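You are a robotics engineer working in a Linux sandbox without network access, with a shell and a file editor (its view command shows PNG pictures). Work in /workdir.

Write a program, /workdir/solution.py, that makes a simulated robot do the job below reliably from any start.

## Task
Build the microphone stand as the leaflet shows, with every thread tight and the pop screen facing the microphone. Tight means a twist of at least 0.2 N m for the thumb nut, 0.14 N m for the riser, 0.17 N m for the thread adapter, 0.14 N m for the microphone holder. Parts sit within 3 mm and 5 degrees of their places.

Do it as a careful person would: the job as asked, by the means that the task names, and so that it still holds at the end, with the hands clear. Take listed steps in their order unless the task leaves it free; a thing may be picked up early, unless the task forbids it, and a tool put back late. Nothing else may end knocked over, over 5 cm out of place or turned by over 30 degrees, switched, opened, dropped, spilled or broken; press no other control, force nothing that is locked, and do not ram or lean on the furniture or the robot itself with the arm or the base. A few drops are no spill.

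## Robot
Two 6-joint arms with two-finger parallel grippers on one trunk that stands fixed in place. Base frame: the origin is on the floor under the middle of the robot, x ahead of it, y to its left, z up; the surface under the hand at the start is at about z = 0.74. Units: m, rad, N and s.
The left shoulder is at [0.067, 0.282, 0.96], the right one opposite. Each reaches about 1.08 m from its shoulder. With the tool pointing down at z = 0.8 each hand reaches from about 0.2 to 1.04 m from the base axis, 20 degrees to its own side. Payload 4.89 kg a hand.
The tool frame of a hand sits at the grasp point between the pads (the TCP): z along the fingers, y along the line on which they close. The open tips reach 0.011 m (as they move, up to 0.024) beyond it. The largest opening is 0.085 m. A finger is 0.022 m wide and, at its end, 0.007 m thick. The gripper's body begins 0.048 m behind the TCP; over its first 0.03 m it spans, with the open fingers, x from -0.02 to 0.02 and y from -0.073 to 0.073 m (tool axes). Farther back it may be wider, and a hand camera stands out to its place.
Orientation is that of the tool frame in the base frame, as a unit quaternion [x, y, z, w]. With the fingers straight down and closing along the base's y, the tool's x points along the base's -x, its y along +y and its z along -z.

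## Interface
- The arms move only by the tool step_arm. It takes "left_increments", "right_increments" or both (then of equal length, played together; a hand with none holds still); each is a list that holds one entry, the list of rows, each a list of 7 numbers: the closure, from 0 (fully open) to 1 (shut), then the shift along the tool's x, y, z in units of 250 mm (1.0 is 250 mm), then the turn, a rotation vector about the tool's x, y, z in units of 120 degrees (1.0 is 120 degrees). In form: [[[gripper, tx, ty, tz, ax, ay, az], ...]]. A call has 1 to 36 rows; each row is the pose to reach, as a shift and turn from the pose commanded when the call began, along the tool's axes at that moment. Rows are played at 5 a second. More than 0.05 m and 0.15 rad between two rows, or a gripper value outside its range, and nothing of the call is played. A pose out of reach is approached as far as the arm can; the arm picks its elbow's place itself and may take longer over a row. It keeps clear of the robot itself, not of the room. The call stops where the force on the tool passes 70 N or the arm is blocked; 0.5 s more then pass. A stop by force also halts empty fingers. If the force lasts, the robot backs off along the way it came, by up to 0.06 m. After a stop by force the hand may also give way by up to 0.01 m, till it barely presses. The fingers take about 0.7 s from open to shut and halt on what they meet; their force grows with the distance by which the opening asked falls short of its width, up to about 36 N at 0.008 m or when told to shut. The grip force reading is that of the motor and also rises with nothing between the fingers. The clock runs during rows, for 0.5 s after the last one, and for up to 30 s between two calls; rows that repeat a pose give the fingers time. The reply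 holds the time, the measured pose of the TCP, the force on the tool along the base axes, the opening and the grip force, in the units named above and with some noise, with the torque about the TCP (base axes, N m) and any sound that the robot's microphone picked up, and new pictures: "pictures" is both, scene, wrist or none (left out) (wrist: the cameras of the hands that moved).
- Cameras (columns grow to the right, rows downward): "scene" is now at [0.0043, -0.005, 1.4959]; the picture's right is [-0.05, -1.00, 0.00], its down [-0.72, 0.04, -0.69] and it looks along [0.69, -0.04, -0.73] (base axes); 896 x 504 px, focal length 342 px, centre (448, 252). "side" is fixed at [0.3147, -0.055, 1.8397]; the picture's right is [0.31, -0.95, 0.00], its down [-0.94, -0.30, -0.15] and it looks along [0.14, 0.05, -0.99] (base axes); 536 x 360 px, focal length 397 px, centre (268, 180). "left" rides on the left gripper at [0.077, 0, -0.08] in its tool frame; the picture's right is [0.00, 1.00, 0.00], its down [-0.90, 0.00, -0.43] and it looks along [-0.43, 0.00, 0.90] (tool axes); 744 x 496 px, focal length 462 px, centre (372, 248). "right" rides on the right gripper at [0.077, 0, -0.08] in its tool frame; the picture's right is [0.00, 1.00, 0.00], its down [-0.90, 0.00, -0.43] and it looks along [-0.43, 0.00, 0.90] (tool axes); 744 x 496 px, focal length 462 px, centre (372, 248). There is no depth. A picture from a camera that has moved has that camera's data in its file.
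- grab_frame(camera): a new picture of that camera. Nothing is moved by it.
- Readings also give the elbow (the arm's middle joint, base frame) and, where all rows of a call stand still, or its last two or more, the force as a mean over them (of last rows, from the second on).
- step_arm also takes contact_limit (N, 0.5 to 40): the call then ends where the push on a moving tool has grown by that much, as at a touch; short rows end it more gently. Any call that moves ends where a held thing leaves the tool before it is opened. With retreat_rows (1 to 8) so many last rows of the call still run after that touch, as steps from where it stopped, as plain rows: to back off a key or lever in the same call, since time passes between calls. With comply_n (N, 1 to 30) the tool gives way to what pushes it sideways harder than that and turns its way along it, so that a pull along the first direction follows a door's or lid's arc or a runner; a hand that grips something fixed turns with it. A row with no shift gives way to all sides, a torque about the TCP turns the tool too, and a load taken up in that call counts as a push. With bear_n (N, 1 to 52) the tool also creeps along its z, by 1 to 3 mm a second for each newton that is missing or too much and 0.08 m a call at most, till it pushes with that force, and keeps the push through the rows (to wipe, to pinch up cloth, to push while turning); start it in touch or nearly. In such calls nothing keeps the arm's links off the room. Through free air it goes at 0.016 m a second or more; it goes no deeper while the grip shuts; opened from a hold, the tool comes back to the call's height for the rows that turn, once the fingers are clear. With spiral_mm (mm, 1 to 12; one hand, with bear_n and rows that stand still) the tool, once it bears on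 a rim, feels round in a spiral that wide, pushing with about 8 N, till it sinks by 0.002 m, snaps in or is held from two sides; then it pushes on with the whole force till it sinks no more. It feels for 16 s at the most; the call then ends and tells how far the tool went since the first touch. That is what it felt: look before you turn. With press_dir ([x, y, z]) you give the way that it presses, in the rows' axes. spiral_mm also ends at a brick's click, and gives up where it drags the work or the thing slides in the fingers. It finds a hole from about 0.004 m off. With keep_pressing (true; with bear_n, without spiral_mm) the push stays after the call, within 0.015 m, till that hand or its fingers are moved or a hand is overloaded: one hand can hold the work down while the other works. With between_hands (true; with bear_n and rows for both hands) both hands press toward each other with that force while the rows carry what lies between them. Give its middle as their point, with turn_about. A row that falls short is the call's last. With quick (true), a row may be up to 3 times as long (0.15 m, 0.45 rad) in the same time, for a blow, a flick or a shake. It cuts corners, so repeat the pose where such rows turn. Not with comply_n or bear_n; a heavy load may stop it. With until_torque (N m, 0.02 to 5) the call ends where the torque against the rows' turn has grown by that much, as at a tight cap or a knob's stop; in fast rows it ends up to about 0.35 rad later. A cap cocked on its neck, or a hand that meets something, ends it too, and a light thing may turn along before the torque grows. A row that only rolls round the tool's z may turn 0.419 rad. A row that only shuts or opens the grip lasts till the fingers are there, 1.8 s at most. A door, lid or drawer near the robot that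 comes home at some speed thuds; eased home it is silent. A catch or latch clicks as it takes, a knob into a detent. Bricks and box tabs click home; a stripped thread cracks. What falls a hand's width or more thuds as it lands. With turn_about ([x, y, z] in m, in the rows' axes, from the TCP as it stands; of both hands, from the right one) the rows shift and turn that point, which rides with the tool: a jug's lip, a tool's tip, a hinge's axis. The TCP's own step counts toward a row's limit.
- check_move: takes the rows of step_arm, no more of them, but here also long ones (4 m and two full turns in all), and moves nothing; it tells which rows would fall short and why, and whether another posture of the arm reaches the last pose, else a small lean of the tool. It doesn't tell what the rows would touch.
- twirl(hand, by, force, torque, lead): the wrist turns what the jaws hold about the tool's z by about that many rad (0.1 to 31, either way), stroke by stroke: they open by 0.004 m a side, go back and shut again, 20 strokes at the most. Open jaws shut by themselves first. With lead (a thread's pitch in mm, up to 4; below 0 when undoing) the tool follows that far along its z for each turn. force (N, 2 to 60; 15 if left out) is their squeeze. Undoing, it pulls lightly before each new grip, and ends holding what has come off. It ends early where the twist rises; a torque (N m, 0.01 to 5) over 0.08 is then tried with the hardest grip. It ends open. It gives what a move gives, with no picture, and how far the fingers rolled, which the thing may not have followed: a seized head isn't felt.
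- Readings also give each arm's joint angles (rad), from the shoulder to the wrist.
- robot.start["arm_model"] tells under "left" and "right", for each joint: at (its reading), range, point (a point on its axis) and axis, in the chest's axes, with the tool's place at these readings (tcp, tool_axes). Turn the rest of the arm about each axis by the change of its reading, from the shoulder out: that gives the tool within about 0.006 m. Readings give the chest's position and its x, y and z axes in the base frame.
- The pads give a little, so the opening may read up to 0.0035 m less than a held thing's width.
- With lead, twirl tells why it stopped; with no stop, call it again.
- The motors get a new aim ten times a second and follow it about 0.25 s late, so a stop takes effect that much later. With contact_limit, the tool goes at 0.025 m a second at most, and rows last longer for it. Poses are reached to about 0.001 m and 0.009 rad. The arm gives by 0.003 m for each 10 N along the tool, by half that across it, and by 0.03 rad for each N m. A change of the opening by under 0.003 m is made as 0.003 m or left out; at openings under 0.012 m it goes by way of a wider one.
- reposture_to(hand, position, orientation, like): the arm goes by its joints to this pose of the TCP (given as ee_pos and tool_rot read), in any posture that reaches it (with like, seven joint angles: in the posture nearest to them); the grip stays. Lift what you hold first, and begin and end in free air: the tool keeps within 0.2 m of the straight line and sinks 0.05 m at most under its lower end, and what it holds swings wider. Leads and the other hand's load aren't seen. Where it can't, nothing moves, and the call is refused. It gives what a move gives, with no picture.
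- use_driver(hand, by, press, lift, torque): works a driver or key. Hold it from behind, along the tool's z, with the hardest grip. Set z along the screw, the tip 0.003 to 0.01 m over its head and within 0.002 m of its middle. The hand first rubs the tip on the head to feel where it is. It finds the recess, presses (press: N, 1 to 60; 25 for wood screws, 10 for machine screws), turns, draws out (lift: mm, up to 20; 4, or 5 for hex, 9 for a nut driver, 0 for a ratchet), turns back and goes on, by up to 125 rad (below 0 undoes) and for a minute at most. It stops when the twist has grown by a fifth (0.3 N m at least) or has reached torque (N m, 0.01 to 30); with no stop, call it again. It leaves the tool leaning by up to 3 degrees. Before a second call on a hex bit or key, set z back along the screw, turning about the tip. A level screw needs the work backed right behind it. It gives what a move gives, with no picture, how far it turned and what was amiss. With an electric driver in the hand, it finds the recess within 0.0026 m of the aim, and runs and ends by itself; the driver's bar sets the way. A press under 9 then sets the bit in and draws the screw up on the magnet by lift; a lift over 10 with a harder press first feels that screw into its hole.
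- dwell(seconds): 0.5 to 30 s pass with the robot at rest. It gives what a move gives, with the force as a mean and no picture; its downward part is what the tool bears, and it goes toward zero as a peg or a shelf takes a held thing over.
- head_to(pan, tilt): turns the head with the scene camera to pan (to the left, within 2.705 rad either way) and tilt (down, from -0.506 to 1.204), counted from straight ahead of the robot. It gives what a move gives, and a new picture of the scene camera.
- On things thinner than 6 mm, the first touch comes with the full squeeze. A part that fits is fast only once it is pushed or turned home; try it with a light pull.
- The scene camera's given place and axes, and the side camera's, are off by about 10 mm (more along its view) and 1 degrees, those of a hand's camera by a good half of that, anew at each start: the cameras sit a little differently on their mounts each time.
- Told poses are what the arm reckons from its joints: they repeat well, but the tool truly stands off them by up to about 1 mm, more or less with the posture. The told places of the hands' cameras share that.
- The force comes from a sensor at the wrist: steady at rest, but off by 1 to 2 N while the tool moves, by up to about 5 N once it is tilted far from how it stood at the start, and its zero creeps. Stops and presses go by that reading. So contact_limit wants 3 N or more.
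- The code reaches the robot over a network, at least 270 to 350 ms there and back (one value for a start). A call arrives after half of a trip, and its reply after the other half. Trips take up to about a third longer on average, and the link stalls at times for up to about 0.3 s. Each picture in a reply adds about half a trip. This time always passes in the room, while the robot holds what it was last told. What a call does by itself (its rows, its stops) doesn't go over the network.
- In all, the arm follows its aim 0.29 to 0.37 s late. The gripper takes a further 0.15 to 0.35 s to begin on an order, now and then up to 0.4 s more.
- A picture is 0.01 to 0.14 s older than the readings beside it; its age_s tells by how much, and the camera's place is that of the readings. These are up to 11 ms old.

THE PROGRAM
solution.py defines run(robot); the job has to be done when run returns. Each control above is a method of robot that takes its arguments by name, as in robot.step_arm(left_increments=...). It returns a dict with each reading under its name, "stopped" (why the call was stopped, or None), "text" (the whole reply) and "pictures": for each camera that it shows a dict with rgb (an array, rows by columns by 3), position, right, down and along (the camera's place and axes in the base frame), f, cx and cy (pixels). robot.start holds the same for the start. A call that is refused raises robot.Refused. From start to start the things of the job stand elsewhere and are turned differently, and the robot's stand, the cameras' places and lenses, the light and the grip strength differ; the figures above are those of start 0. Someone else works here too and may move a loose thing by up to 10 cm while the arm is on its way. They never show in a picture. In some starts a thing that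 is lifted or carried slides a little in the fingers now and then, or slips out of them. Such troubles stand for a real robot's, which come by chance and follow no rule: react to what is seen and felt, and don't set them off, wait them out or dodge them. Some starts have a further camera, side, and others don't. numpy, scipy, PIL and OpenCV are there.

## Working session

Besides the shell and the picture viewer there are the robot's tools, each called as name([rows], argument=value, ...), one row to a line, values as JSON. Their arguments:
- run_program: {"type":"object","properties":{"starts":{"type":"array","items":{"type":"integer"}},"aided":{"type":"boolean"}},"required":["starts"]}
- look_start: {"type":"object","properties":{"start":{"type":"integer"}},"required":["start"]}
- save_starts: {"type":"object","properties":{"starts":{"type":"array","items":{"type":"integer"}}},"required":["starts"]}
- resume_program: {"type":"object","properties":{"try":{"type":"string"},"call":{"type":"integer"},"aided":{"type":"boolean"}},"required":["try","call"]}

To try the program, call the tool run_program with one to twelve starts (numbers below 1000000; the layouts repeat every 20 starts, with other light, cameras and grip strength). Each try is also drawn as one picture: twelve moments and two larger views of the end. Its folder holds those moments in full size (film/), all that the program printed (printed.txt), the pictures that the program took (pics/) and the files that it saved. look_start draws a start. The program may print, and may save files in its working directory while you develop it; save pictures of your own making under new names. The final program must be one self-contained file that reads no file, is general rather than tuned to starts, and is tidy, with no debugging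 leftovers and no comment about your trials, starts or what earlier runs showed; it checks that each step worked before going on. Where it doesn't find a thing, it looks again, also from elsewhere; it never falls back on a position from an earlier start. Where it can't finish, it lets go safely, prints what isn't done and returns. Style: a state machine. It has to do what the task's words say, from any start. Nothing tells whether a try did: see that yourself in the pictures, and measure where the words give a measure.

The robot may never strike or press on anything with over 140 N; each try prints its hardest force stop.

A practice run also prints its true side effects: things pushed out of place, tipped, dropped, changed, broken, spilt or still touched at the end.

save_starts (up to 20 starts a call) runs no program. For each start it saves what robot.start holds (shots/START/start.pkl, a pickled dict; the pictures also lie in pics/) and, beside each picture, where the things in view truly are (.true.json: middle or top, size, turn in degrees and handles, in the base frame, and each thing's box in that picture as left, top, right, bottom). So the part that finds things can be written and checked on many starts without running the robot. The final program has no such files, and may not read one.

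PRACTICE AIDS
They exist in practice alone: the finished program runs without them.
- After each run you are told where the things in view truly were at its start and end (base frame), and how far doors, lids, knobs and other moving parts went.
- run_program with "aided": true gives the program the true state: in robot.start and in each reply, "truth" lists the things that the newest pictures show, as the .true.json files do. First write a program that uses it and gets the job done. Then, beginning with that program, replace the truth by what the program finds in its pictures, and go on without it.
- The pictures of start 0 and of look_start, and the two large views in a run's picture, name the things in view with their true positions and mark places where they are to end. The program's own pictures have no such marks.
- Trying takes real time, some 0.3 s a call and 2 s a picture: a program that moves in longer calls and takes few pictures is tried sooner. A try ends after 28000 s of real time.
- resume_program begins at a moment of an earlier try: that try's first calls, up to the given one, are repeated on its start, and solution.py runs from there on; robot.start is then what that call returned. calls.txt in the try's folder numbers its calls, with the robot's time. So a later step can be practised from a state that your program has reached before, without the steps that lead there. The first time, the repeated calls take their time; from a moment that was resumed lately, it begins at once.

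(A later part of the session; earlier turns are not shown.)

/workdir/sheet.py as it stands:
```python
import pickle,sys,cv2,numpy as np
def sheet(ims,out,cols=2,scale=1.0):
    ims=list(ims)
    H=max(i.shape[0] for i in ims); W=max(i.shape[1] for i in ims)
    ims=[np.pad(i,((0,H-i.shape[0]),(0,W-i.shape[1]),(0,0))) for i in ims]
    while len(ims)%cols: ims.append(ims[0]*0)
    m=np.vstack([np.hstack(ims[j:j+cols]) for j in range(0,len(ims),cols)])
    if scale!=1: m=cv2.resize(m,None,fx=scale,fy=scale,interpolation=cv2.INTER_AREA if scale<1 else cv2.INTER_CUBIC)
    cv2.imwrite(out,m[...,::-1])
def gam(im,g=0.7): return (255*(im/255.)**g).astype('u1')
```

run_program(starts=[129,149,154,135,136,137,138,139,140,141,142,143])

```text
start 129: the program ran to its end; ended at 1876 s after 327 calls; force stops 0; side effects: none; picture: runs/037_start129/film.png
truly, at the start (base frame, m): stand base middle [0.721, -0.032, 0.771], turned 17.0 degrees; three-armed plate middle [0.899, 0.23, 0.77], turned -90.0 degrees; rubber bush middle [0.874, 0.386, 0.746], turned -170.0 degrees; rubber bush middle [0.75, 0.152, 0.755], turned -25.0 degrees; load washer middle [0.71, 0.255, 0.758], turned -90.0 degrees; rubber bush middle [0.877, 0.324, 0.755], turned 89.0 degrees; rubber bush middle [0.753, 0.202, 0.755], turned -56.0 degrees; load washer middle [0.765, 0.255, 0.758], turned -90.0 degrees; rubber bush middle [0.863, 0.134, 0.755], turned 126.0 degrees; rubber bush middle [0.815, 0.211, 0.755], turned 88.0 degrees; load washer middle [0.82, 0.255, 0.758], turned -90.0 degrees; blue collar middle [0.72, -0.28, 0.758], turned -90.0 degrees; grey microphone middle [0.795, -0.28, 0.798], turned -90.0 degrees; blue windscreen middle [0.912, -0.349,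 0.771], turned -81.0 degrees; pop screen middle [0.9, -0.25, 0.865], turned -90.0 degrees; thumb nut middle [0.8, 0.383, 0.747], turned 144.0 degrees
truly, at the end (base frame, m): stand base middle [0.72, -0.032, 0.771], turned 17.0 degrees; three-armed plate middle [0.733, -0.035, 0.786], turned -103.0 degrees; rubber bush middle [0.683, -0.071, 0.784], turned 161.0 degrees; rubber bush middle [0.773, -0.044, 0.784], turned -158.0 degrees; load washer middle [0.773, -0.044, 0.792], turned 88.0 degrees; rubber bush middle [0.773, -0.044, 0.766], turned -111.0 degrees; rubber bush middle [0.704, 0.02, 0.784], turned -100.0 degrees; load washer middle [0.684, -0.071, 0.792], turned -75.0 degrees; rubber bush middle [0.705, 0.021, 0.766], turned 82.0 degrees; rubber bush middle [0.684, -0.071, 0.766], turned -167.0 degrees; load washer middle [0.705, 0.02, 0.792], turned -170.0 degrees; blue collar middle [0.72, -0.031, 0.832], turned -80.0 degrees; grey microphone middle [0.72, -0.031, 0.917], turned -72.0 degrees; blue windscreen middle [0.72, -0.031, 0.959], turned -63.0 degrees; pop screen middle [0.737, -0.089, 0.876], turned -163.0 degrees; thumb nut middle [0.705, 0.02, 0.801], turned 39.0 degrees
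mount: the nut has slipped out of the fingers
the stand is built

start 149: the program ran to its end; ended at 2029 s after 361 calls; force stops 0; side effects: none; picture: runs/037_start149/film.png
truly, at the start (base frame, m): stand base middle [0.721, -0.031, 0.771], turned 17.0 degrees; three-armed plate middle [0.898, 0.23, 0.77], turned -90.0 degrees; rubber bush middle [0.874, 0.386, 0.746], turned -169.0 degrees; rubber bush middle [0.75, 0.152, 0.755], turned -25.0 degrees; load washer middle [0.71, 0.255, 0.758], turned -90.0 degrees; rubber bush middle [0.877, 0.324, 0.755], turned 89.0 degrees; rubber bush middle [0.753, 0.202, 0.755], turned -56.0 degrees; load washer middle [0.765, 0.255, 0.758], turned -90.0 degrees; rubber bush middle [0.863, 0.134, 0.755], turned 126.0 degrees; rubber bush middle [0.815, 0.211, 0.755], turned 88.0 degrees; load washer middle [0.82, 0.255, 0.758], turned -90.0 degrees; blue collar middle [0.72, -0.28, 0.758], turned -90.0 degrees; grey microphone middle [0.795, -0.28, 0.798], turned -90.0 degrees; blue windscreen middle [0.912, -0.349, 0.771], turned -81.0 degrees; pop screen middle [0.9, -0.25, 0.865], turned -90.0 degrees; thumb nut middle [0.8, 0.383, 0.747], turned 144.0 degrees
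truly, at the end (base frame, m): stand base middle [0.72, -0.031, 0.771], turned 16.0 degrees; three-armed plate middle [0.733, -0.035, 0.786], turned -104.0 degrees; rubber bush middle [0.683, -0.07, 0.784], turned 161.0 degrees; rubber bush middle [0.773, -0.044, 0.784], turned -158.0 degrees; load washer middle [0.683, -0.071, 0.792], turned -59.0 degrees; rubber bush middle [0.773, -0.044, 0.766], turned -109.0 degrees; rubber bush middle [0.683, -0.07, 0.766], turned 21.0 degrees; load washer middle [0.705, 0.021, 0.792], turned -138.0 degrees; rubber bush middle [0.705, 0.02, 0.766], turned 97.0 degrees; rubber bush middle [0.705, 0.021, 0.784], turned 74.0 degrees; load washer middle [0.773, -0.044, 0.792], turned 49.0 degrees; blue collar middle [0.72, -0.031, 0.833], turned -82.0 degrees; grey microphone middle [0.72, -0.032, 0.917], turned -73.0 degrees; blue windscreen middle [0.72, -0.032, 0.959], turned -52.0 degrees; pop screen middle [0.738, -0.089, 0.876], turned -163.0 degrees; thumb nut middle [0.705, 0.02, 0.801], turned 48.0 degrees
mount: the washer has slipped out of the fingers
set_down: the nut has slipped out of the fingers
mount: the riser has slipped out of the fingers
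the stand is built

start 154: the program ran to its end; ended at 2047 s after 356 calls; force stops 0; side effects: none; picture: runs/037_start154/film.png
truly, at the start (base frame, m): stand base middle [0.522, -0.035, 0.771], turned -83.0 degrees; three-armed plate middle [0.621, 0.223, 0.771], turned -14.0 degrees; rubber bush middle [0.417, 0.387, 0.746], turned -36.0 degrees; rubber bush middle [0.425, 0.131, 0.755], turned 136.0 degrees; load washer middle [0.41, 0.255, 0.758], turned -90.0 degrees; rubber bush middle [0.465, 0.135, 0.755], turned -90.0 degrees; rubber bush middle [0.465, 0.19, 0.755], turned -90.0 degrees; load washer middle [0.465, 0.255, 0.758], turned -90.0 degrees; rubber bush middle [0.417, 0.336, 0.755], turned 91.0 degrees; rubber bush middle [0.52, 0.19, 0.755], turned -90.0 degrees; load washer middle [0.52, 0.255, 0.758], turned -90.0 degrees; blue collar middle [0.42, -0.28, 0.758], turned -90.0 degrees; grey microphone middle [0.499, -0.316, 0.798], turned 164.0 degrees; blue windscreen middle [0.579, -0.365, 0.771], turned -120.0 degrees; pop screen middle [0.6, -0.25, 0.865], turned -90.0 degrees; thumb nut middle [0.417, 0.297, 0.756], turned -176.0 degrees
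truly, at the end (base frame, m): stand base middle [0.522, -0.035, 0.771], turned -83.0 degrees; three-armed plate middle [0.535, -0.034, 0.786], turned -83.0 degrees; rubber bush middle [0.49, 0.008, 0.784], turned -178.0 degrees; rubber bush middle [0.501, -0.085, 0.784], turned -143.0 degrees; load washer middle [0.49, 0.007, 0.792], turned -103.0 degrees; rubber bush middle [0.501, -0.085, 0.766], turned -8.0 degrees; rubber bush middle [0.49, 0.007, 0.766], turned -127.0 degrees; load washer middle [0.575, -0.029, 0.792], turned 83.0 degrees; rubber bush middle [0.575, -0.029, 0.784], turned -157.0 degrees; rubber bush middle [0.576, -0.029, 0.766], turned 112.0 degrees; load washer middle [0.501, -0.085, 0.792], turned -51.0 degrees; blue collar middle [0.521, -0.036, 0.833], turned -68.0 degrees; grey microphone middle [0.522, -0.035, 0.917], turned -158.0 degrees; blue windscreen middle [0.521, -0.036, 0.959], turned -82.0 degrees; pop screen middle [0.463, -0.043, 0.876], turned -83.0 degrees; thumb nut middle [0.576, -0.029, 0.801], turned -14.0 degrees
pick: the holder isn't where it was seen
the stand is built

start 135: the program ran to its end; ended at 2118 s after 368 calls; force stops 0; side effects: none; picture: runs/037_start135/film.png
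truly, at the start (base frame, m): stand base middle [0.574, 0.055, 0.771], turned 129.0 degrees; three-armed plate middle [0.68, 0.37, 0.763], turned 19.0 degrees; rubber bush middle [0.543, 0.24, 0.755], turned -99.0 degrees; rubber bush middle [0.57, 0.392, 0.755], turned 155.0 degrees; load washer middle [0.462, 0.35, 0.758], turned -91.0 degrees; rubber bush middle [0.534, 0.478, 0.746], turned -9.0 degrees; rubber bush middle [0.502, 0.298, 0.755], turned -70.0 degrees; load washer middle [0.517, 0.35, 0.758], turned -91.0 degrees; rubber bush middle [0.597, 0.482, 0.746], turned -26.0 degrees; rubber bush middle [0.455, 0.259, 0.755], turned -19.0 degrees; load washer middle [0.572, 0.349, 0.758], turned -91.0 degrees; blue collar middle [0.47, -0.18, 0.758], turned -90.0 degrees; grey microphone middle [0.662, -0.225, 0.798], turned -172.0 degrees; blue windscreen middle [0.541, -0.303, 0.768], turned 77.0 degrees; pop screen middle [0.65, -0.15, 0.865], turned -90.0 degrees; thumb nut middle [0.463, 0.415, 0.756], turned -91.0 degrees
truly, at the end (base frame, m): stand base middle [0.574, 0.055, 0.771], turned 129.0 degrees; three-armed plate middle [0.572, 0.069, 0.786], turned 9.0 degrees; rubber bush middle [0.566, 0.109, 0.766], turned -165.0 degrees; rubber bush middle [0.566, 0.109, 0.784], turned 20.0 degrees; load washer middle [0.566, 0.108, 0.792], turned -139.0 degrees; rubber bush middle [0.532, 0.022, 0.784], turned -43.0 degrees; rubber bush middle [0.625, 0.036, 0.766], turned 163.0 degrees; load washer middle [0.533, 0.022, 0.792], turned -49.0 degrees; rubber bush middle [0.532, 0.022, 0.766], turned -47.0 degrees; rubber bush middle [0.624, 0.036, 0.784], turned -115.0 degrees; load washer middle [0.624, 0.036, 0.792], turned 98.0 degrees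; blue collar middle [0.575, 0.056, 0.833], turned -74.0 degrees; grey microphone middle [0.574, 0.055, 0.917], turned -148.0 degrees; blue windscreen middle [0.574, 0.055, 0.959], turned -170.0 degrees; pop screen middle [0.621, 0.093, 0.876], turned -51.0 degrees; thumb nut middle [0.532, 0.022, 0.801], turned -97.0 degrees
mount: the bush has slipped out of the fingers
verify: the bush isn't on its place
the stand is built

start 136: the program ran to its end; ended at 1816 s after 312 calls; force stops 0; side effects: none; picture: runs/037_start136/film.png
truly, at the start (base frame, m): stand base middle [0.549, 0.097, 0.771], turned 3.0 degrees; three-armed plate middle [0.695, 0.328, 0.77], turned -89.0 degrees; rubber bush middle [0.507, 0.23, 0.755], turned -89.0 degrees; rubber bush middle [0.507, 0.285, 0.755], turned -89.0 degrees; load washer middle [0.506, 0.35, 0.758], turned -89.0 degrees; rubber bush middle [0.605, 0.313, 0.755], turned -12.0 degrees; rubber bush middle [0.562, 0.39, 0.755], turned -49.0 degrees; load washer middle [0.561, 0.351, 0.758], turned -89.0 degrees; rubber bush middle [0.617, 0.232, 0.755], turned -89.0 degrees; rubber bush middle [0.552, 0.3, 0.755], turned 56.0 degrees; load washer middle [0.616, 0.352, 0.758], turned -89.0 degrees; blue collar middle [0.527, -0.172, 0.758], turned -89.0 degrees; grey microphone middle [0.642, -0.181, 0.798], turned -48.0 degrees; blue windscreen middle [0.671, -0.29, 0.769], turned -88.0 degrees; pop screen middle [0.706, -0.141, 0.865], turned -89.0 degrees; thumb nut middle [0.516, 0.469, 0.747], turned -118.0 degrees
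truly, at the end (base frame, m): stand base middle [0.549, 0.097, 0.771], turned 3.0 degrees; three-armed plate middle [0.561, 0.09, 0.786], turned -117.0 degrees; rubber bush middle [0.546, 0.151, 0.766], turned -156.0 degrees; rubber bush middle [0.597, 0.073, 0.766], turned 48.0 degrees; load washer middle [0.546, 0.15, 0.792], turned 153.0 degrees; rubber bush middle [0.504, 0.067, 0.784], turned 81.0 degrees; rubber bush middle [0.597, 0.073, 0.784], turned 30.0 degrees; load washer middle [0.504, 0.068, 0.792], turned -87.0 degrees; rubber bush middle [0.504, 0.067, 0.766], turned -54.0 degrees; rubber bush middle [0.546, 0.15, 0.784], turned 30.0 degrees; load washer middle [0.597, 0.072, 0.792], turned 16.0 degrees; blue collar middle [0.55, 0.096, 0.832], turned -79.0 degrees; grey microphone middle [0.549, 0.096, 0.917], turned -14.0 degrees; blue windscreen middle [0.55, 0.096, 0.959], turned 32.0 degrees; pop screen middle [0.552, 0.037, 0.876], turned 3.0 degrees; thumb nut middle [0.504, 0.067, 0.801], turned 169.0 degrees
the stand is built

start 137: the program ran to its end; ended at 1726 s after 286 calls; force stops 0; side effects: none; picture: runs/037_start137/film.png
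truly, at the start (base frame, m): stand base middle [0.434, -0.02, 0.771], turned 18.0 degrees; three-armed plate middle [0.617, 0.128, 0.763], turned -10.0 degrees; rubber bush middle [0.416, 0.156, 0.755], turned -10.0 degrees; rubber bush middle [0.577, 0.283, 0.755], turned 136.0 degrees; load washer middle [0.41, 0.255, 0.758], turned -90.0 degrees; rubber bush middle [0.441, 0.39, 0.746], turned -159.0 degrees; rubber bush middle [0.465, 0.19, 0.755], turned -90.0 degrees; load washer middle [0.465, 0.255, 0.758], turned -90.0 degrees; rubber bush middle [0.427, 0.196, 0.755], turned -117.0 degrees; rubber bush middle [0.505, 0.176, 0.755], turned -34.0 degrees; load washer middle [0.52, 0.255, 0.758], turned -90.0 degrees; blue collar middle [0.426, -0.292, 0.758], turned -84.0 degrees; grey microphone middle [0.519, -0.355, 0.798], turned -160.0 degrees; blue windscreen middle [0.452, -0.393, 0.771], turned -64.0 degrees; pop screen middle [0.601, -0.242, 0.865], turned -84.0 degrees; thumb nut middle [0.499, 0.131, 0.756], turned -166.0 degrees
truly, at the end (base frame, m): stand base middle [0.434, -0.02, 0.771], turned 18.0 degrees; three-armed plate middle [0.43, -0.007, 0.786], turned 18.0 degrees; rubber bush middle [0.397, -0.06, 0.784], turned 115.0 degrees; rubber bush middle [0.418, 0.032, 0.766], turned 46.0 degrees; load washer middle [0.417, 0.032, 0.792], turned -167.0 degrees; rubber bush middle [0.487, -0.031, 0.784], turned -49.0 degrees; rubber bush middle [0.487, -0.03, 0.766], turned 94.0 degrees; load washer middle [0.487, -0.031, 0.792], turned 74.0 degrees; rubber bush middle [0.397, -0.059, 0.766], turned -97.0 degrees; rubber bush middle [0.418, 0.032, 0.784], turned -149.0 degrees; load washer middle [0.398, -0.06, 0.792], turned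 -76.0 degrees; blue collar middle [0.434, -0.019, 0.833], turned -57.0 degrees; grey microphone middle [0.434, -0.019, 0.917], turned -112.0 degrees; blue windscreen middle [0.434, -0.019, 0.959], turned -15.0 degrees; pop screen middle [0.452, -0.077, 0.876], turned 17.0 degrees; thumb nut middle [0.487, -0.031, 0.801], turned -91.0 degrees
the stand is built

start 138: the program ran to its end; ended at 1881 s after 325 calls; force stops 0; side effects: none; picture: runs/037_start138/film.png
truly, at the start (base frame, m): stand base middle [0.535, -0.031, 0.771], turned -23.0 degrees; three-armed plate middle [0.647, 0.233, 0.77], turned -86.0 degrees; rubber bush middle [0.502, 0.351, 0.755], turned -87.0 degrees; rubber bush middle [0.462, 0.178, 0.755], turned -86.0 degrees; load washer middle [0.457, 0.243, 0.758], turned -86.0 degrees; rubber bush middle [0.483, 0.143, 0.755], turned 171.0 degrees; rubber bush middle [0.533, 0.172, 0.755], turned 42.0 degrees; load washer middle [0.512, 0.247, 0.758], turned -86.0 degrees; rubber bush middle [0.613, 0.137, 0.755], turned -25.0 degrees; rubber bush middle [0.5, 0.285, 0.755], turned -172.0 degrees; load washer middle [0.567, 0.251, 0.758], turned -86.0 degrees; blue collar middle [0.47, -0.28, 0.758], turned -90.0 degrees; grey microphone middle [0.563, -0.323, 0.798], turned -6.0 degrees; blue windscreen middle [0.65, -0.38, 0.771], turned -108.0 degrees; pop screen middle [0.65, -0.25, 0.865], turned -90.0 degrees; thumb nut middle [0.459, 0.347, 0.756], turned 108.0 degrees
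truly, at the end (base frame, m): stand base middle [0.535, -0.031, 0.771], turned -23.0 degrees; three-armed plate middle [0.544, -0.042, 0.786], turned -142.0 degrees; rubber bush middle [0.567, -0.074, 0.766], turned 25.0 degrees; rubber bush middle [0.555, 0.018, 0.766], turned 178.0 degrees; load washer middle [0.568, -0.074, 0.792], turned 35.0 degrees; rubber bush middle [0.556, 0.018, 0.784], turned 43.0 degrees; rubber bush middle [0.482, -0.038, 0.766], turned 66.0 degrees; load washer middle [0.482, -0.038, 0.792], turned -126.0 degrees; rubber bush middle [0.568, -0.074, 0.784], turned 99.0 degrees; rubber bush middle [0.481, -0.039, 0.784], turned -102.0 degrees; load washer middle [0.556, 0.018, 0.792], turned 131.0 degrees; blue collar middle [0.536, -0.032, 0.832], turned -69.0 degrees; grey microphone middle [0.535, -0.031, 0.917], turned 32.0 degrees; blue windscreen middle [0.535, -0.031, 0.959], turned -71.0 degrees; pop screen middle [0.512, -0.087, 0.876], turned -24.0 degrees; thumb nut middle [0.568, -0.074, 0.801], turned -172.0 degrees
the stand is built

start 139: the program ran to its end; ended at 1892 s after 328 calls; force stops 0; side effects: none; picture: runs/037_start139/film.png
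truly, at the start (base frame, m): stand base middle [0.491, -0.031, 0.771], turned -129.0 degrees; three-armed plate middle [0.649, 0.23, 0.77], turned -90.0 degrees; rubber bush middle [0.46, 0.135, 0.755], turned -90.0 degrees; rubber bush middle [0.452, 0.202, 0.755], turned 29.0 degrees; load washer middle [0.46, 0.255, 0.758], turned -90.0 degrees; rubber bush middle [0.627, 0.143, 0.755], turned 124.0 degrees; rubber bush middle [0.618, 0.324, 0.755], turned 131.0 degrees; load washer middle [0.515, 0.255, 0.758], turned -90.0 degrees; rubber bush middle [0.557, 0.182, 0.755], turned 39.0 degrees; rubber bush middle [0.587, 0.388, 0.746], turned -163.0 degrees; load washer middle [0.57, 0.255, 0.758], turned -90.0 degrees; blue collar middle [0.464, -0.307, 0.758], turned -81.0 degrees; grey microphone middle [0.627, -0.377, 0.798], turned 7.0 degrees; blue windscreen middle [0.549, -0.365, 0.771], turned -81.0 degrees; pop screen middle [0.637, -0.25, 0.865], turned -81.0 degrees; thumb nut middle [0.512, 0.164, 0.756], turned 153.0 degrees
truly, at the end (base frame, m): stand base middle [0.49, -0.03, 0.771], turned -129.0 degrees; three-armed plate middle [0.5, -0.038, 0.786], turned -129.0 degrees; rubber bush middle [0.44, -0.05, 0.766], turned -54.0 degrees; rubber bush middle [0.532, -0.064, 0.784], turned -118.0 degrees; load washer middle [0.499, 0.023, 0.792], turned 173.0 degrees; rubber bush middle [0.533, -0.064, 0.766], turned -82.0 degrees; rubber bush middle [0.44, -0.049, 0.784], turned 152.0 degrees; load washer middle [0.532, -0.064, 0.792], turned 141.0 degrees; rubber bush middle [0.499, 0.023, 0.766], turned -75.0 degrees; rubber bush middle [0.499, 0.023, 0.784], turned 39.0 degrees; load washer middle [0.441, -0.05, 0.792], turned -66.0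 degrees; blue collar middle [0.49, -0.029, 0.833], turned -43.0 degrees; grey microphone middle [0.49, -0.03, 0.917], turned 43.0 degrees; blue windscreen middle [0.489, -0.029, 0.959], turned -45.0 degrees; pop screen middle [0.444, 0.007, 0.876], turned 51.0 degrees; thumb nut middle [0.498, 0.023, 0.801], turned 175.0 degrees
the stand is built

start 140: the program ran to its end; ended at 1926 s after 337 calls; force stops 0; side effects: none; picture: runs/037_start140/film.png
truly, at the start (base frame, m): stand base middle [0.563, -0.035, 0.771], turned -10.0 degrees; three-armed plate middle [0.712, 0.166, 0.763], turned 179.0 degrees; rubber bush middle [0.581, 0.205, 0.755], turned -2.0 degrees; rubber bush middle [0.592, 0.316, 0.755], turned 163.0 degrees; load washer middle [0.51, 0.255, 0.758], turned -90.0 degrees; rubber bush middle [0.603, 0.136, 0.755], turned 28.0 degrees; rubber bush middle [0.561, 0.164, 0.755], turned -166.0 degrees; load washer middle [0.565, 0.255, 0.758], turned -90.0 degrees; rubber bush middle [0.666, 0.244, 0.755], turned 80.0 degrees; rubber bush middle [0.527, 0.371, 0.75], turned -173.0 degrees; load washer middle [0.62, 0.255, 0.758], turned -90.0 degrees; blue collar middle [0.518, -0.279, 0.758], turned -90.0 degrees; grey microphone middle [0.502, -0.38, 0.798], turned 1.0 degrees; blue windscreen middle [0.721, -0.333, 0.771], turned -173.0 degrees; pop screen middle [0.698, -0.25, 0.865], turned -90.0 degrees; thumb nut middle [0.675, 0.316, 0.756], turned -91.0 degrees
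truly, at the end (base frame, m): stand base middle [0.563, -0.035, 0.771], turned -10.0 degrees; three-armed plate middle [0.55, -0.04, 0.786], turned 110.0 degrees; rubber bush middle [0.512, -0.054, 0.766], turned -13.0 degrees; rubber bush middle [0.572, 0.018, 0.766], turned 62.0 degrees; load washer middle [0.572, 0.018, 0.792], turned -162.0 degrees; rubber bush middle [0.604, -0.07, 0.766], turned 166.0 degrees; rubber bush middle [0.572, 0.018, 0.784], turned 152.0 degrees; load washer middle [0.512, -0.054, 0.792], turned -99.0 degrees; rubber bush middle [0.604, -0.07, 0.784], turned -111.0 degrees; rubber bush middle [0.512, -0.054, 0.784], turned 8.0 degrees; load washer middle [0.604, -0.07, 0.792], turned 6.0 degrees; blue collar middle [0.563, -0.036, 0.833], turned -78.0 degrees; grey microphone middle [0.563, -0.035, 0.917], turned 36.0 degrees; blue windscreen middle [0.563, -0.036, 0.959], turned -139.0 degrees; pop screen middle [0.553, -0.095, 0.876], turned -9.0 degrees; thumb nut middle [0.604, -0.07, 0.801], turned 26.0 degrees
the stand is built

start 141: the program ran to its end; ended at 2349 s after 448 calls; force stops 0; side effects: none; picture: runs/037_start141/film.png
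truly, at the start (base frame, m): stand base middle [0.708, -0.035, 0.771], turned -162.0 degrees; three-armed plate middle [0.807, 0.261, 0.766], turned 177.0 degrees; rubber bush middle [0.558, 0.133, 0.755], turned -90.0 degrees; rubber bush middle [0.671, 0.203, 0.755], turned 88.0 degrees; load washer middle [0.558, 0.253, 0.758], turned -90.0 degrees; rubber bush middle [0.63, 0.195, 0.755], turned 51.0 degrees; rubber bush middle [0.702, 0.317, 0.755], turned -122.0 degrees; load washer middle [0.613, 0.254, 0.758], turned -90.0 degrees; rubber bush middle [0.691, 0.388, 0.746], turned -73.0 degrees; rubber bush middle [0.72, 0.134, 0.755], turned -136.0 degrees; load washer middle [0.668, 0.254, 0.758], turned -90.0 degrees; blue collar middle [0.57, -0.28, 0.758], turned -90.0 degrees; grey microphone middle [0.645, -0.28, 0.798], turned -90.0 degrees; blue windscreen middle [0.601, -0.373, 0.771], turned -130.0 degrees; pop screen middle [0.75, -0.25, 0.865], turned -90.0 degrees; thumb nut middle [0.559, 0.174, 0.757], turned -162.0 degrees
truly, at the end (base frame, m): stand base middle [0.708, -0.034, 0.771], turned -162.0 degrees; three-armed plate middle [0.712, -0.047, 0.786], turned -162.0 degrees; rubber bush middle [0.655, -0.023, 0.784], turned -56.0 degrees; rubber bush middle [0.724, -0.086, 0.784], turned -74.0 degrees; load washer middle [0.725, -0.086, 0.792], turned 25.0 degrees; rubber bush middle [0.724, -0.085, 0.766], turned 171.0 degrees; rubber bush middle [0.744, 0.006, 0.766], turned 107.0 degrees; load washer middle [0.655, -0.023, 0.792], turned -100.0 degrees; rubber bush middle [0.745, 0.006, 0.784], turned 94.0 degrees; rubber bush middle [0.655, -0.022, 0.766], turned -148.0 degrees; load washer middle [0.744, 0.006, 0.792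], turned 170.0 degrees; blue collar middle [0.708, -0.034, 0.833], turned -72.0 degrees; grey microphone middle [0.708, -0.034, 0.917], turned -72.0 degrees; blue windscreen middle [0.708, -0.034, 0.959], turned -98.0 degrees; pop screen middle [0.69, 0.023, 0.876], turned -162.0 degrees; thumb nut middle [0.724, -0.086, 0.801], turned 4.0 degrees
pick: the bush isn't where it was seen
mount: the nut has slipped out of the fingers
mount: the nut has slipped out of the fingers
the stand is built

start 142: the program ran to its end; ended at 2080 s after 364 calls; force stops 0; side effects: none; picture: runs/037_start142/film.png
truly, at the start (base frame, m): stand base middle [0.635, -0.029, 0.771], turned 97.0 degrees; three-armed plate middle [0.714, 0.206, 0.768], turned -79.0 degrees; rubber bush middle [0.51, 0.135, 0.755], turned -90.0 degrees; rubber bush middle [0.506, 0.368, 0.751], turned 99.0 degrees; load washer middle [0.51, 0.255, 0.758], turned -90.0 degrees; rubber bush middle [0.55, 0.158, 0.755], turned -34.0 degrees; rubber bush middle [0.609, 0.297, 0.755], turned 153.0 degrees; load washer middle [0.565, 0.255, 0.758], turned -90.0 degrees; rubber bush middle [0.62, 0.135, 0.755], turned -90.0 degrees; rubber bush middle [0.554, 0.329, 0.755], turned -56.0 degrees; load washer middle [0.62, 0.255, 0.758], turned -90.0 degrees; blue collar middle [0.527, -0.293, 0.758], turned -88.0 degrees; grey microphone middle [0.602, -0.291, 0.798], turned -88.0 degrees; blue windscreen middle [0.577, -0.375, 0.771], turned -55.0 degrees; pop screen middle [0.706, -0.257, 0.865], turned -88.0 degrees; thumb nut middle [0.58, 0.39, 0.747], turned -36.0 degrees
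truly, at the end (base frame, m): stand base middle [0.635, -0.028, 0.771], turned 97.0 degrees; three-armed plate middle [0.643, -0.039, 0.786], turned -143.0 degrees; rubber bush middle [0.581, -0.035, 0.766], turned -69.0 degrees; rubber bush middle [0.667, -0.072, 0.784], turned -110.0 degrees; load washer middle [0.667, -0.072, 0.792], turned 4.0 degrees; rubber bush middle [0.667, -0.071, 0.766], turned 109.0 degrees; rubber bush middle [0.656, 0.021, 0.784], turned -8.0 degrees; load washer middle [0.656, 0.021, 0.792], turned 154.0 degrees; rubber bush middle [0.656, 0.021, 0.766], turned 172.0 degrees; rubber bush middle [0.581, -0.035, 0.784], turned -20.0 degrees; load washer middle [0.58, -0.035, 0.792], turned -101.0 degrees; blue collar middle [0.634, -0.029, 0.833], turned -72.0 degrees; grey microphone middle [0.635, -0.029, 0.917], turned -67.0 degrees; blue windscreen middle [0.634, -0.029, 0.959], turned -18.0 degrees; pop screen middle [0.694, -0.021, 0.876], turned -83.0 degrees; thumb nut middle [0.656, 0.021, 0.801], turned -150.0 degrees
the stand is built

start 143: the program ran to its end; ended at 2439 s after 457 calls; force stops 0; side effects: none; picture: runs/037_start143/film.png
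truly, at the start (base frame, m): stand base middle [0.59, 0.056, 0.771], turned 83.0 degrees; three-armed plate middle [0.636, 0.241, 0.763], turned 66.0 degrees; rubber bush middle [0.46, 0.235, 0.755], turned -90.0 degrees; rubber bush middle [0.46, 0.29, 0.755], turned -90.0 degrees; load washer middle [0.46, 0.355, 0.758], turned -90.0 degrees; rubber bush middle [0.515, 0.235, 0.755], turned -90.0 degrees; rubber bush middle [0.521, 0.309, 0.755], turned 18.0 degrees; load washer middle [0.515, 0.355, 0.758], turned -90.0 degrees; rubber bush middle [0.643, 0.453, 0.755], turned -93.0 degrees; rubber bush middle [0.454, 0.487, 0.746], turned -91.0 degrees; load washer middle [0.57, 0.355, 0.758], turned -90.0 degrees; blue collar middle [0.47, -0.18, 0.758], turned -90.0 degrees; grey microphone middle [0.479, -0.271, 0.798], turned -98.0 degrees; blue windscreen middle [0.569, -0.28, 0.771], turned 88.0 degrees; pop screen middle [0.65, -0.15, 0.865], turned -90.0 degrees; thumb nut middle [0.526, 0.407, 0.756], turned -54.0 degrees
truly, at the end (base frame, m): stand base middle [0.589, 0.056, 0.771], turned 82.0 degrees; three-armed plate middle [0.576, 0.058, 0.786], turned 83.0 degrees; rubber bush middle [0.623, 0.099, 0.766], turned 157.0 degrees; rubber bush middle [0.622, 0.1, 0.784], turned 180.0 degrees; load washer middle [0.536, 0.063, 0.792], turned -97.0 degrees; rubber bush middle [0.536, 0.064, 0.766], turned -97.0 degrees; rubber bush middle [0.61, 0.007, 0.784], turned 112.0 degrees; load washer middle [0.61, 0.006, 0.792], turned 7.0 degrees; rubber bush middle [0.536, 0.063, 0.784], turned -109.0 degrees; rubber bush middle [0.61, 0.006, 0.766], turned -54.0 degrees; load washer middle [0.622, 0.099, 0.792], turned 158.0 degrees; blue collar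 middle [0.59, 0.057, 0.833], turned -69.0 degrees; grey microphone middle [0.589, 0.057, 0.917], turned -76.0 degrees; blue windscreen middle [0.589, 0.056, 0.959], turned 127.0 degrees; pop screen middle [0.649, 0.049, 0.876], turned -97.0 degrees; thumb nut middle [0.622, 0.099, 0.801], turned -29.0 degrees
mount: the bush has slipped out of the fingers
pick: the bush isn't where it was seen
mount: the bush has slipped out of the fingers
mount: the nut has slipped out of the fingers
set_down: the nut has slipped out of the fingers
pick: the adapter has slipped out of the fingers
the stand is built
```

```bash
cd /workdir && cmp solution.py final_v9.py && cmp solution.py runs/037_start143/solution.py && echo same && grep -nE "^(import|from) |open\(|truth|pickle" solution.py; grep -c slipped runs/037_start*/printed.txt; cat > t68.py <<'E'
import glob,cv2,numpy as np
from sheet import *
ims=[]
for s in (129,149,154,135,136,137,138,139,140,141,142,143):
    f=sorted(glob.glob(f'runs/037_start{s}/pics/*_[lr]*.png'))[-1]
    im=np.ascontiguousarray(gam(cv2.imread(f)[::-1,::-1,::-1])); cv2.putText(im,str(s),(10,480),0,1.4,(0,255,0),3); ims.append(im)
sheet(ims,'v.png',cols=3,scale=.7)
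E
python3 t68.py
```

```text
same
8:from collections import Counter
9:from dataclasses import dataclass, field, replace
10:from enum import Enum, auto
11:from functools import cached_property, lru_cache
12:from itertools import islice, product, takewhile
14:import cv2
15:import numpy as np
16:from scipy.spatial import KDTree
17:from scipy.spatial.transform import Rotation
runs/037_start129/printed.txt:1
runs/037_start135/printed.txt:1
runs/037_start136/printed.txt:0
runs/037_start137/printed.txt:0
runs/037_start138/printed.txt:0
runs/037_start139/printed.txt:0
runs/037_start140/printed.txt:0
runs/037_start141/printed.txt:2
runs/037_start142/printed.txt:0
runs/037_start143/printed.txt:5
runs/037_start149/printed.txt:3
runs/037_start154/printed.txt:0
```

View /workdir/v.png

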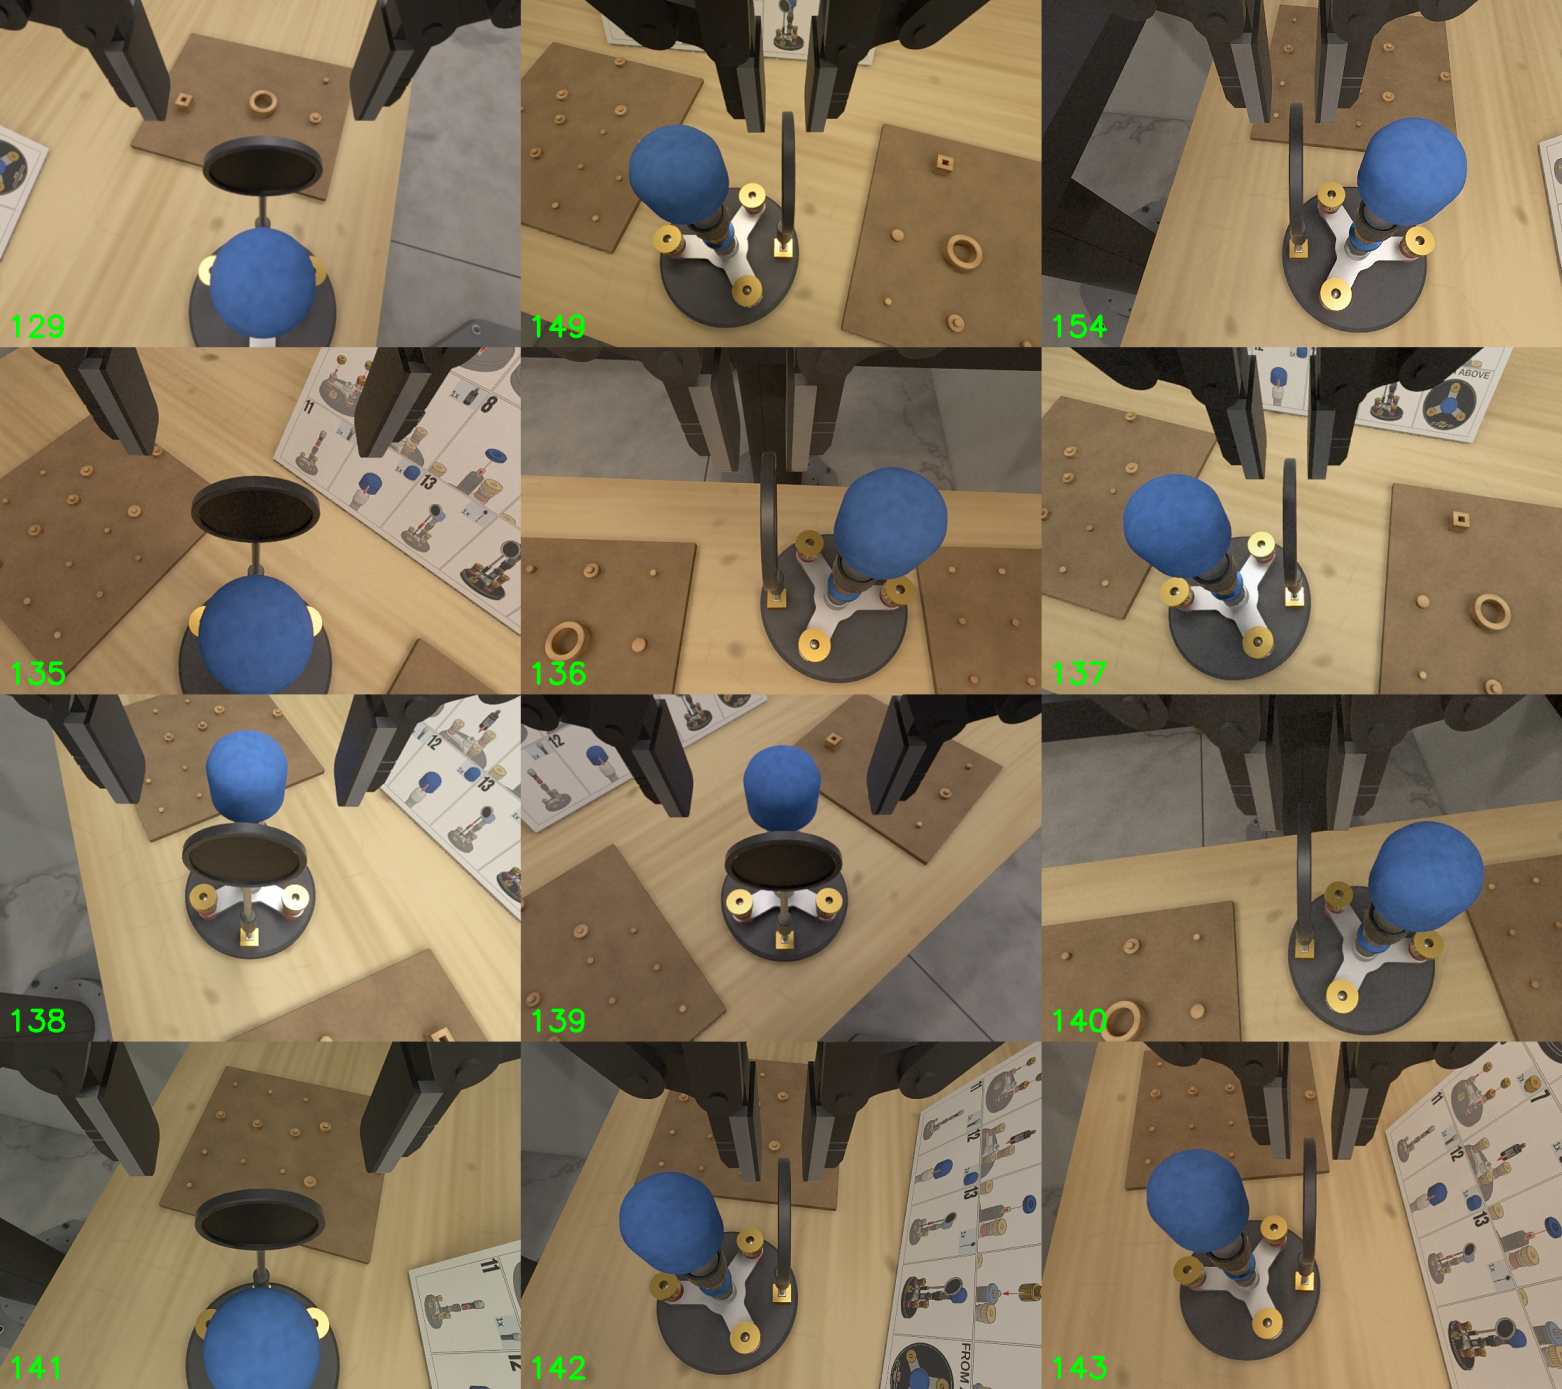

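View /workdir/runs/037_start143/film.png

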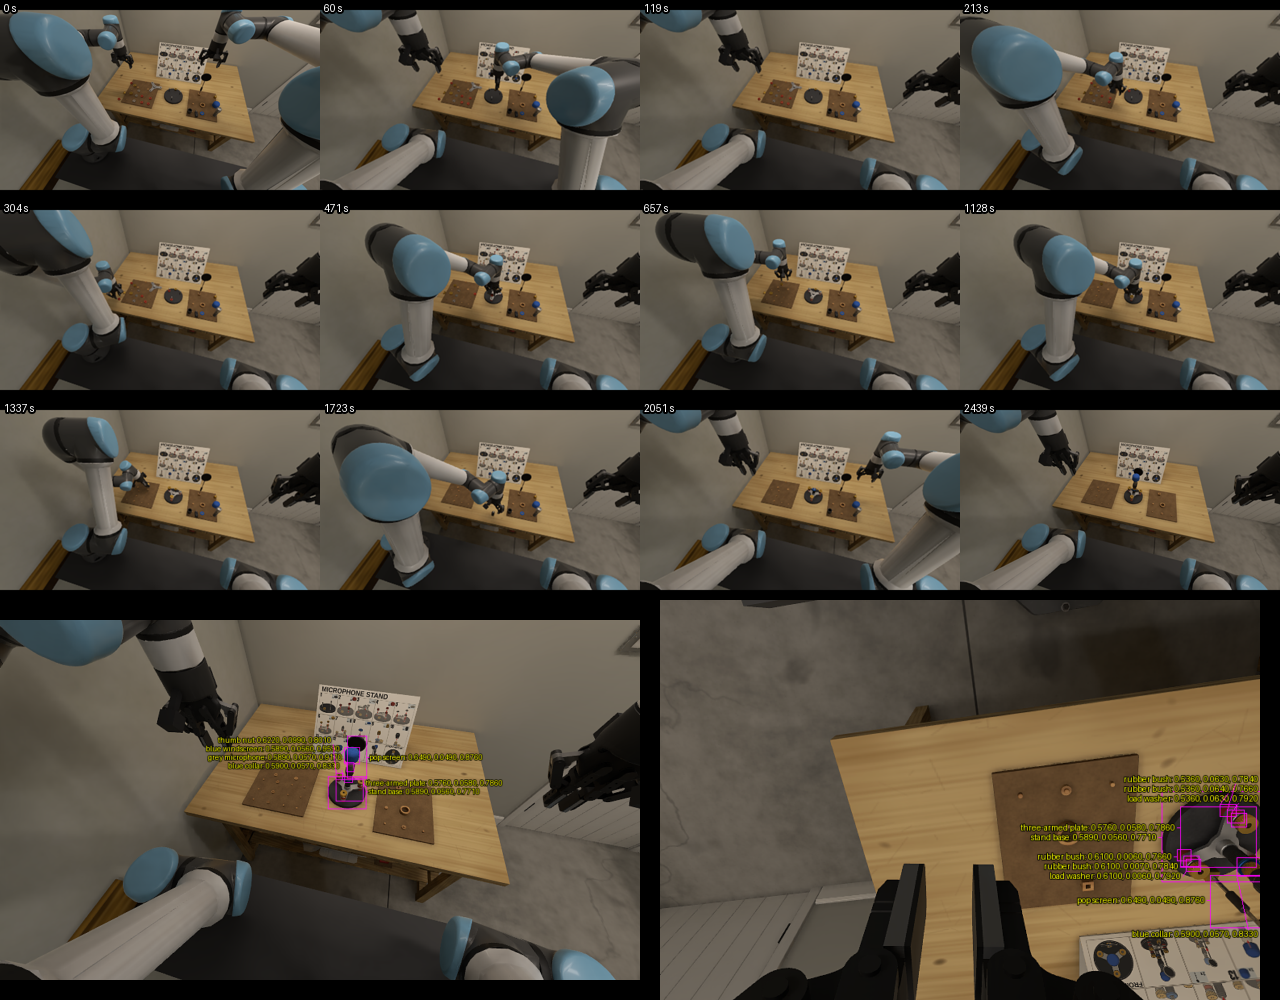

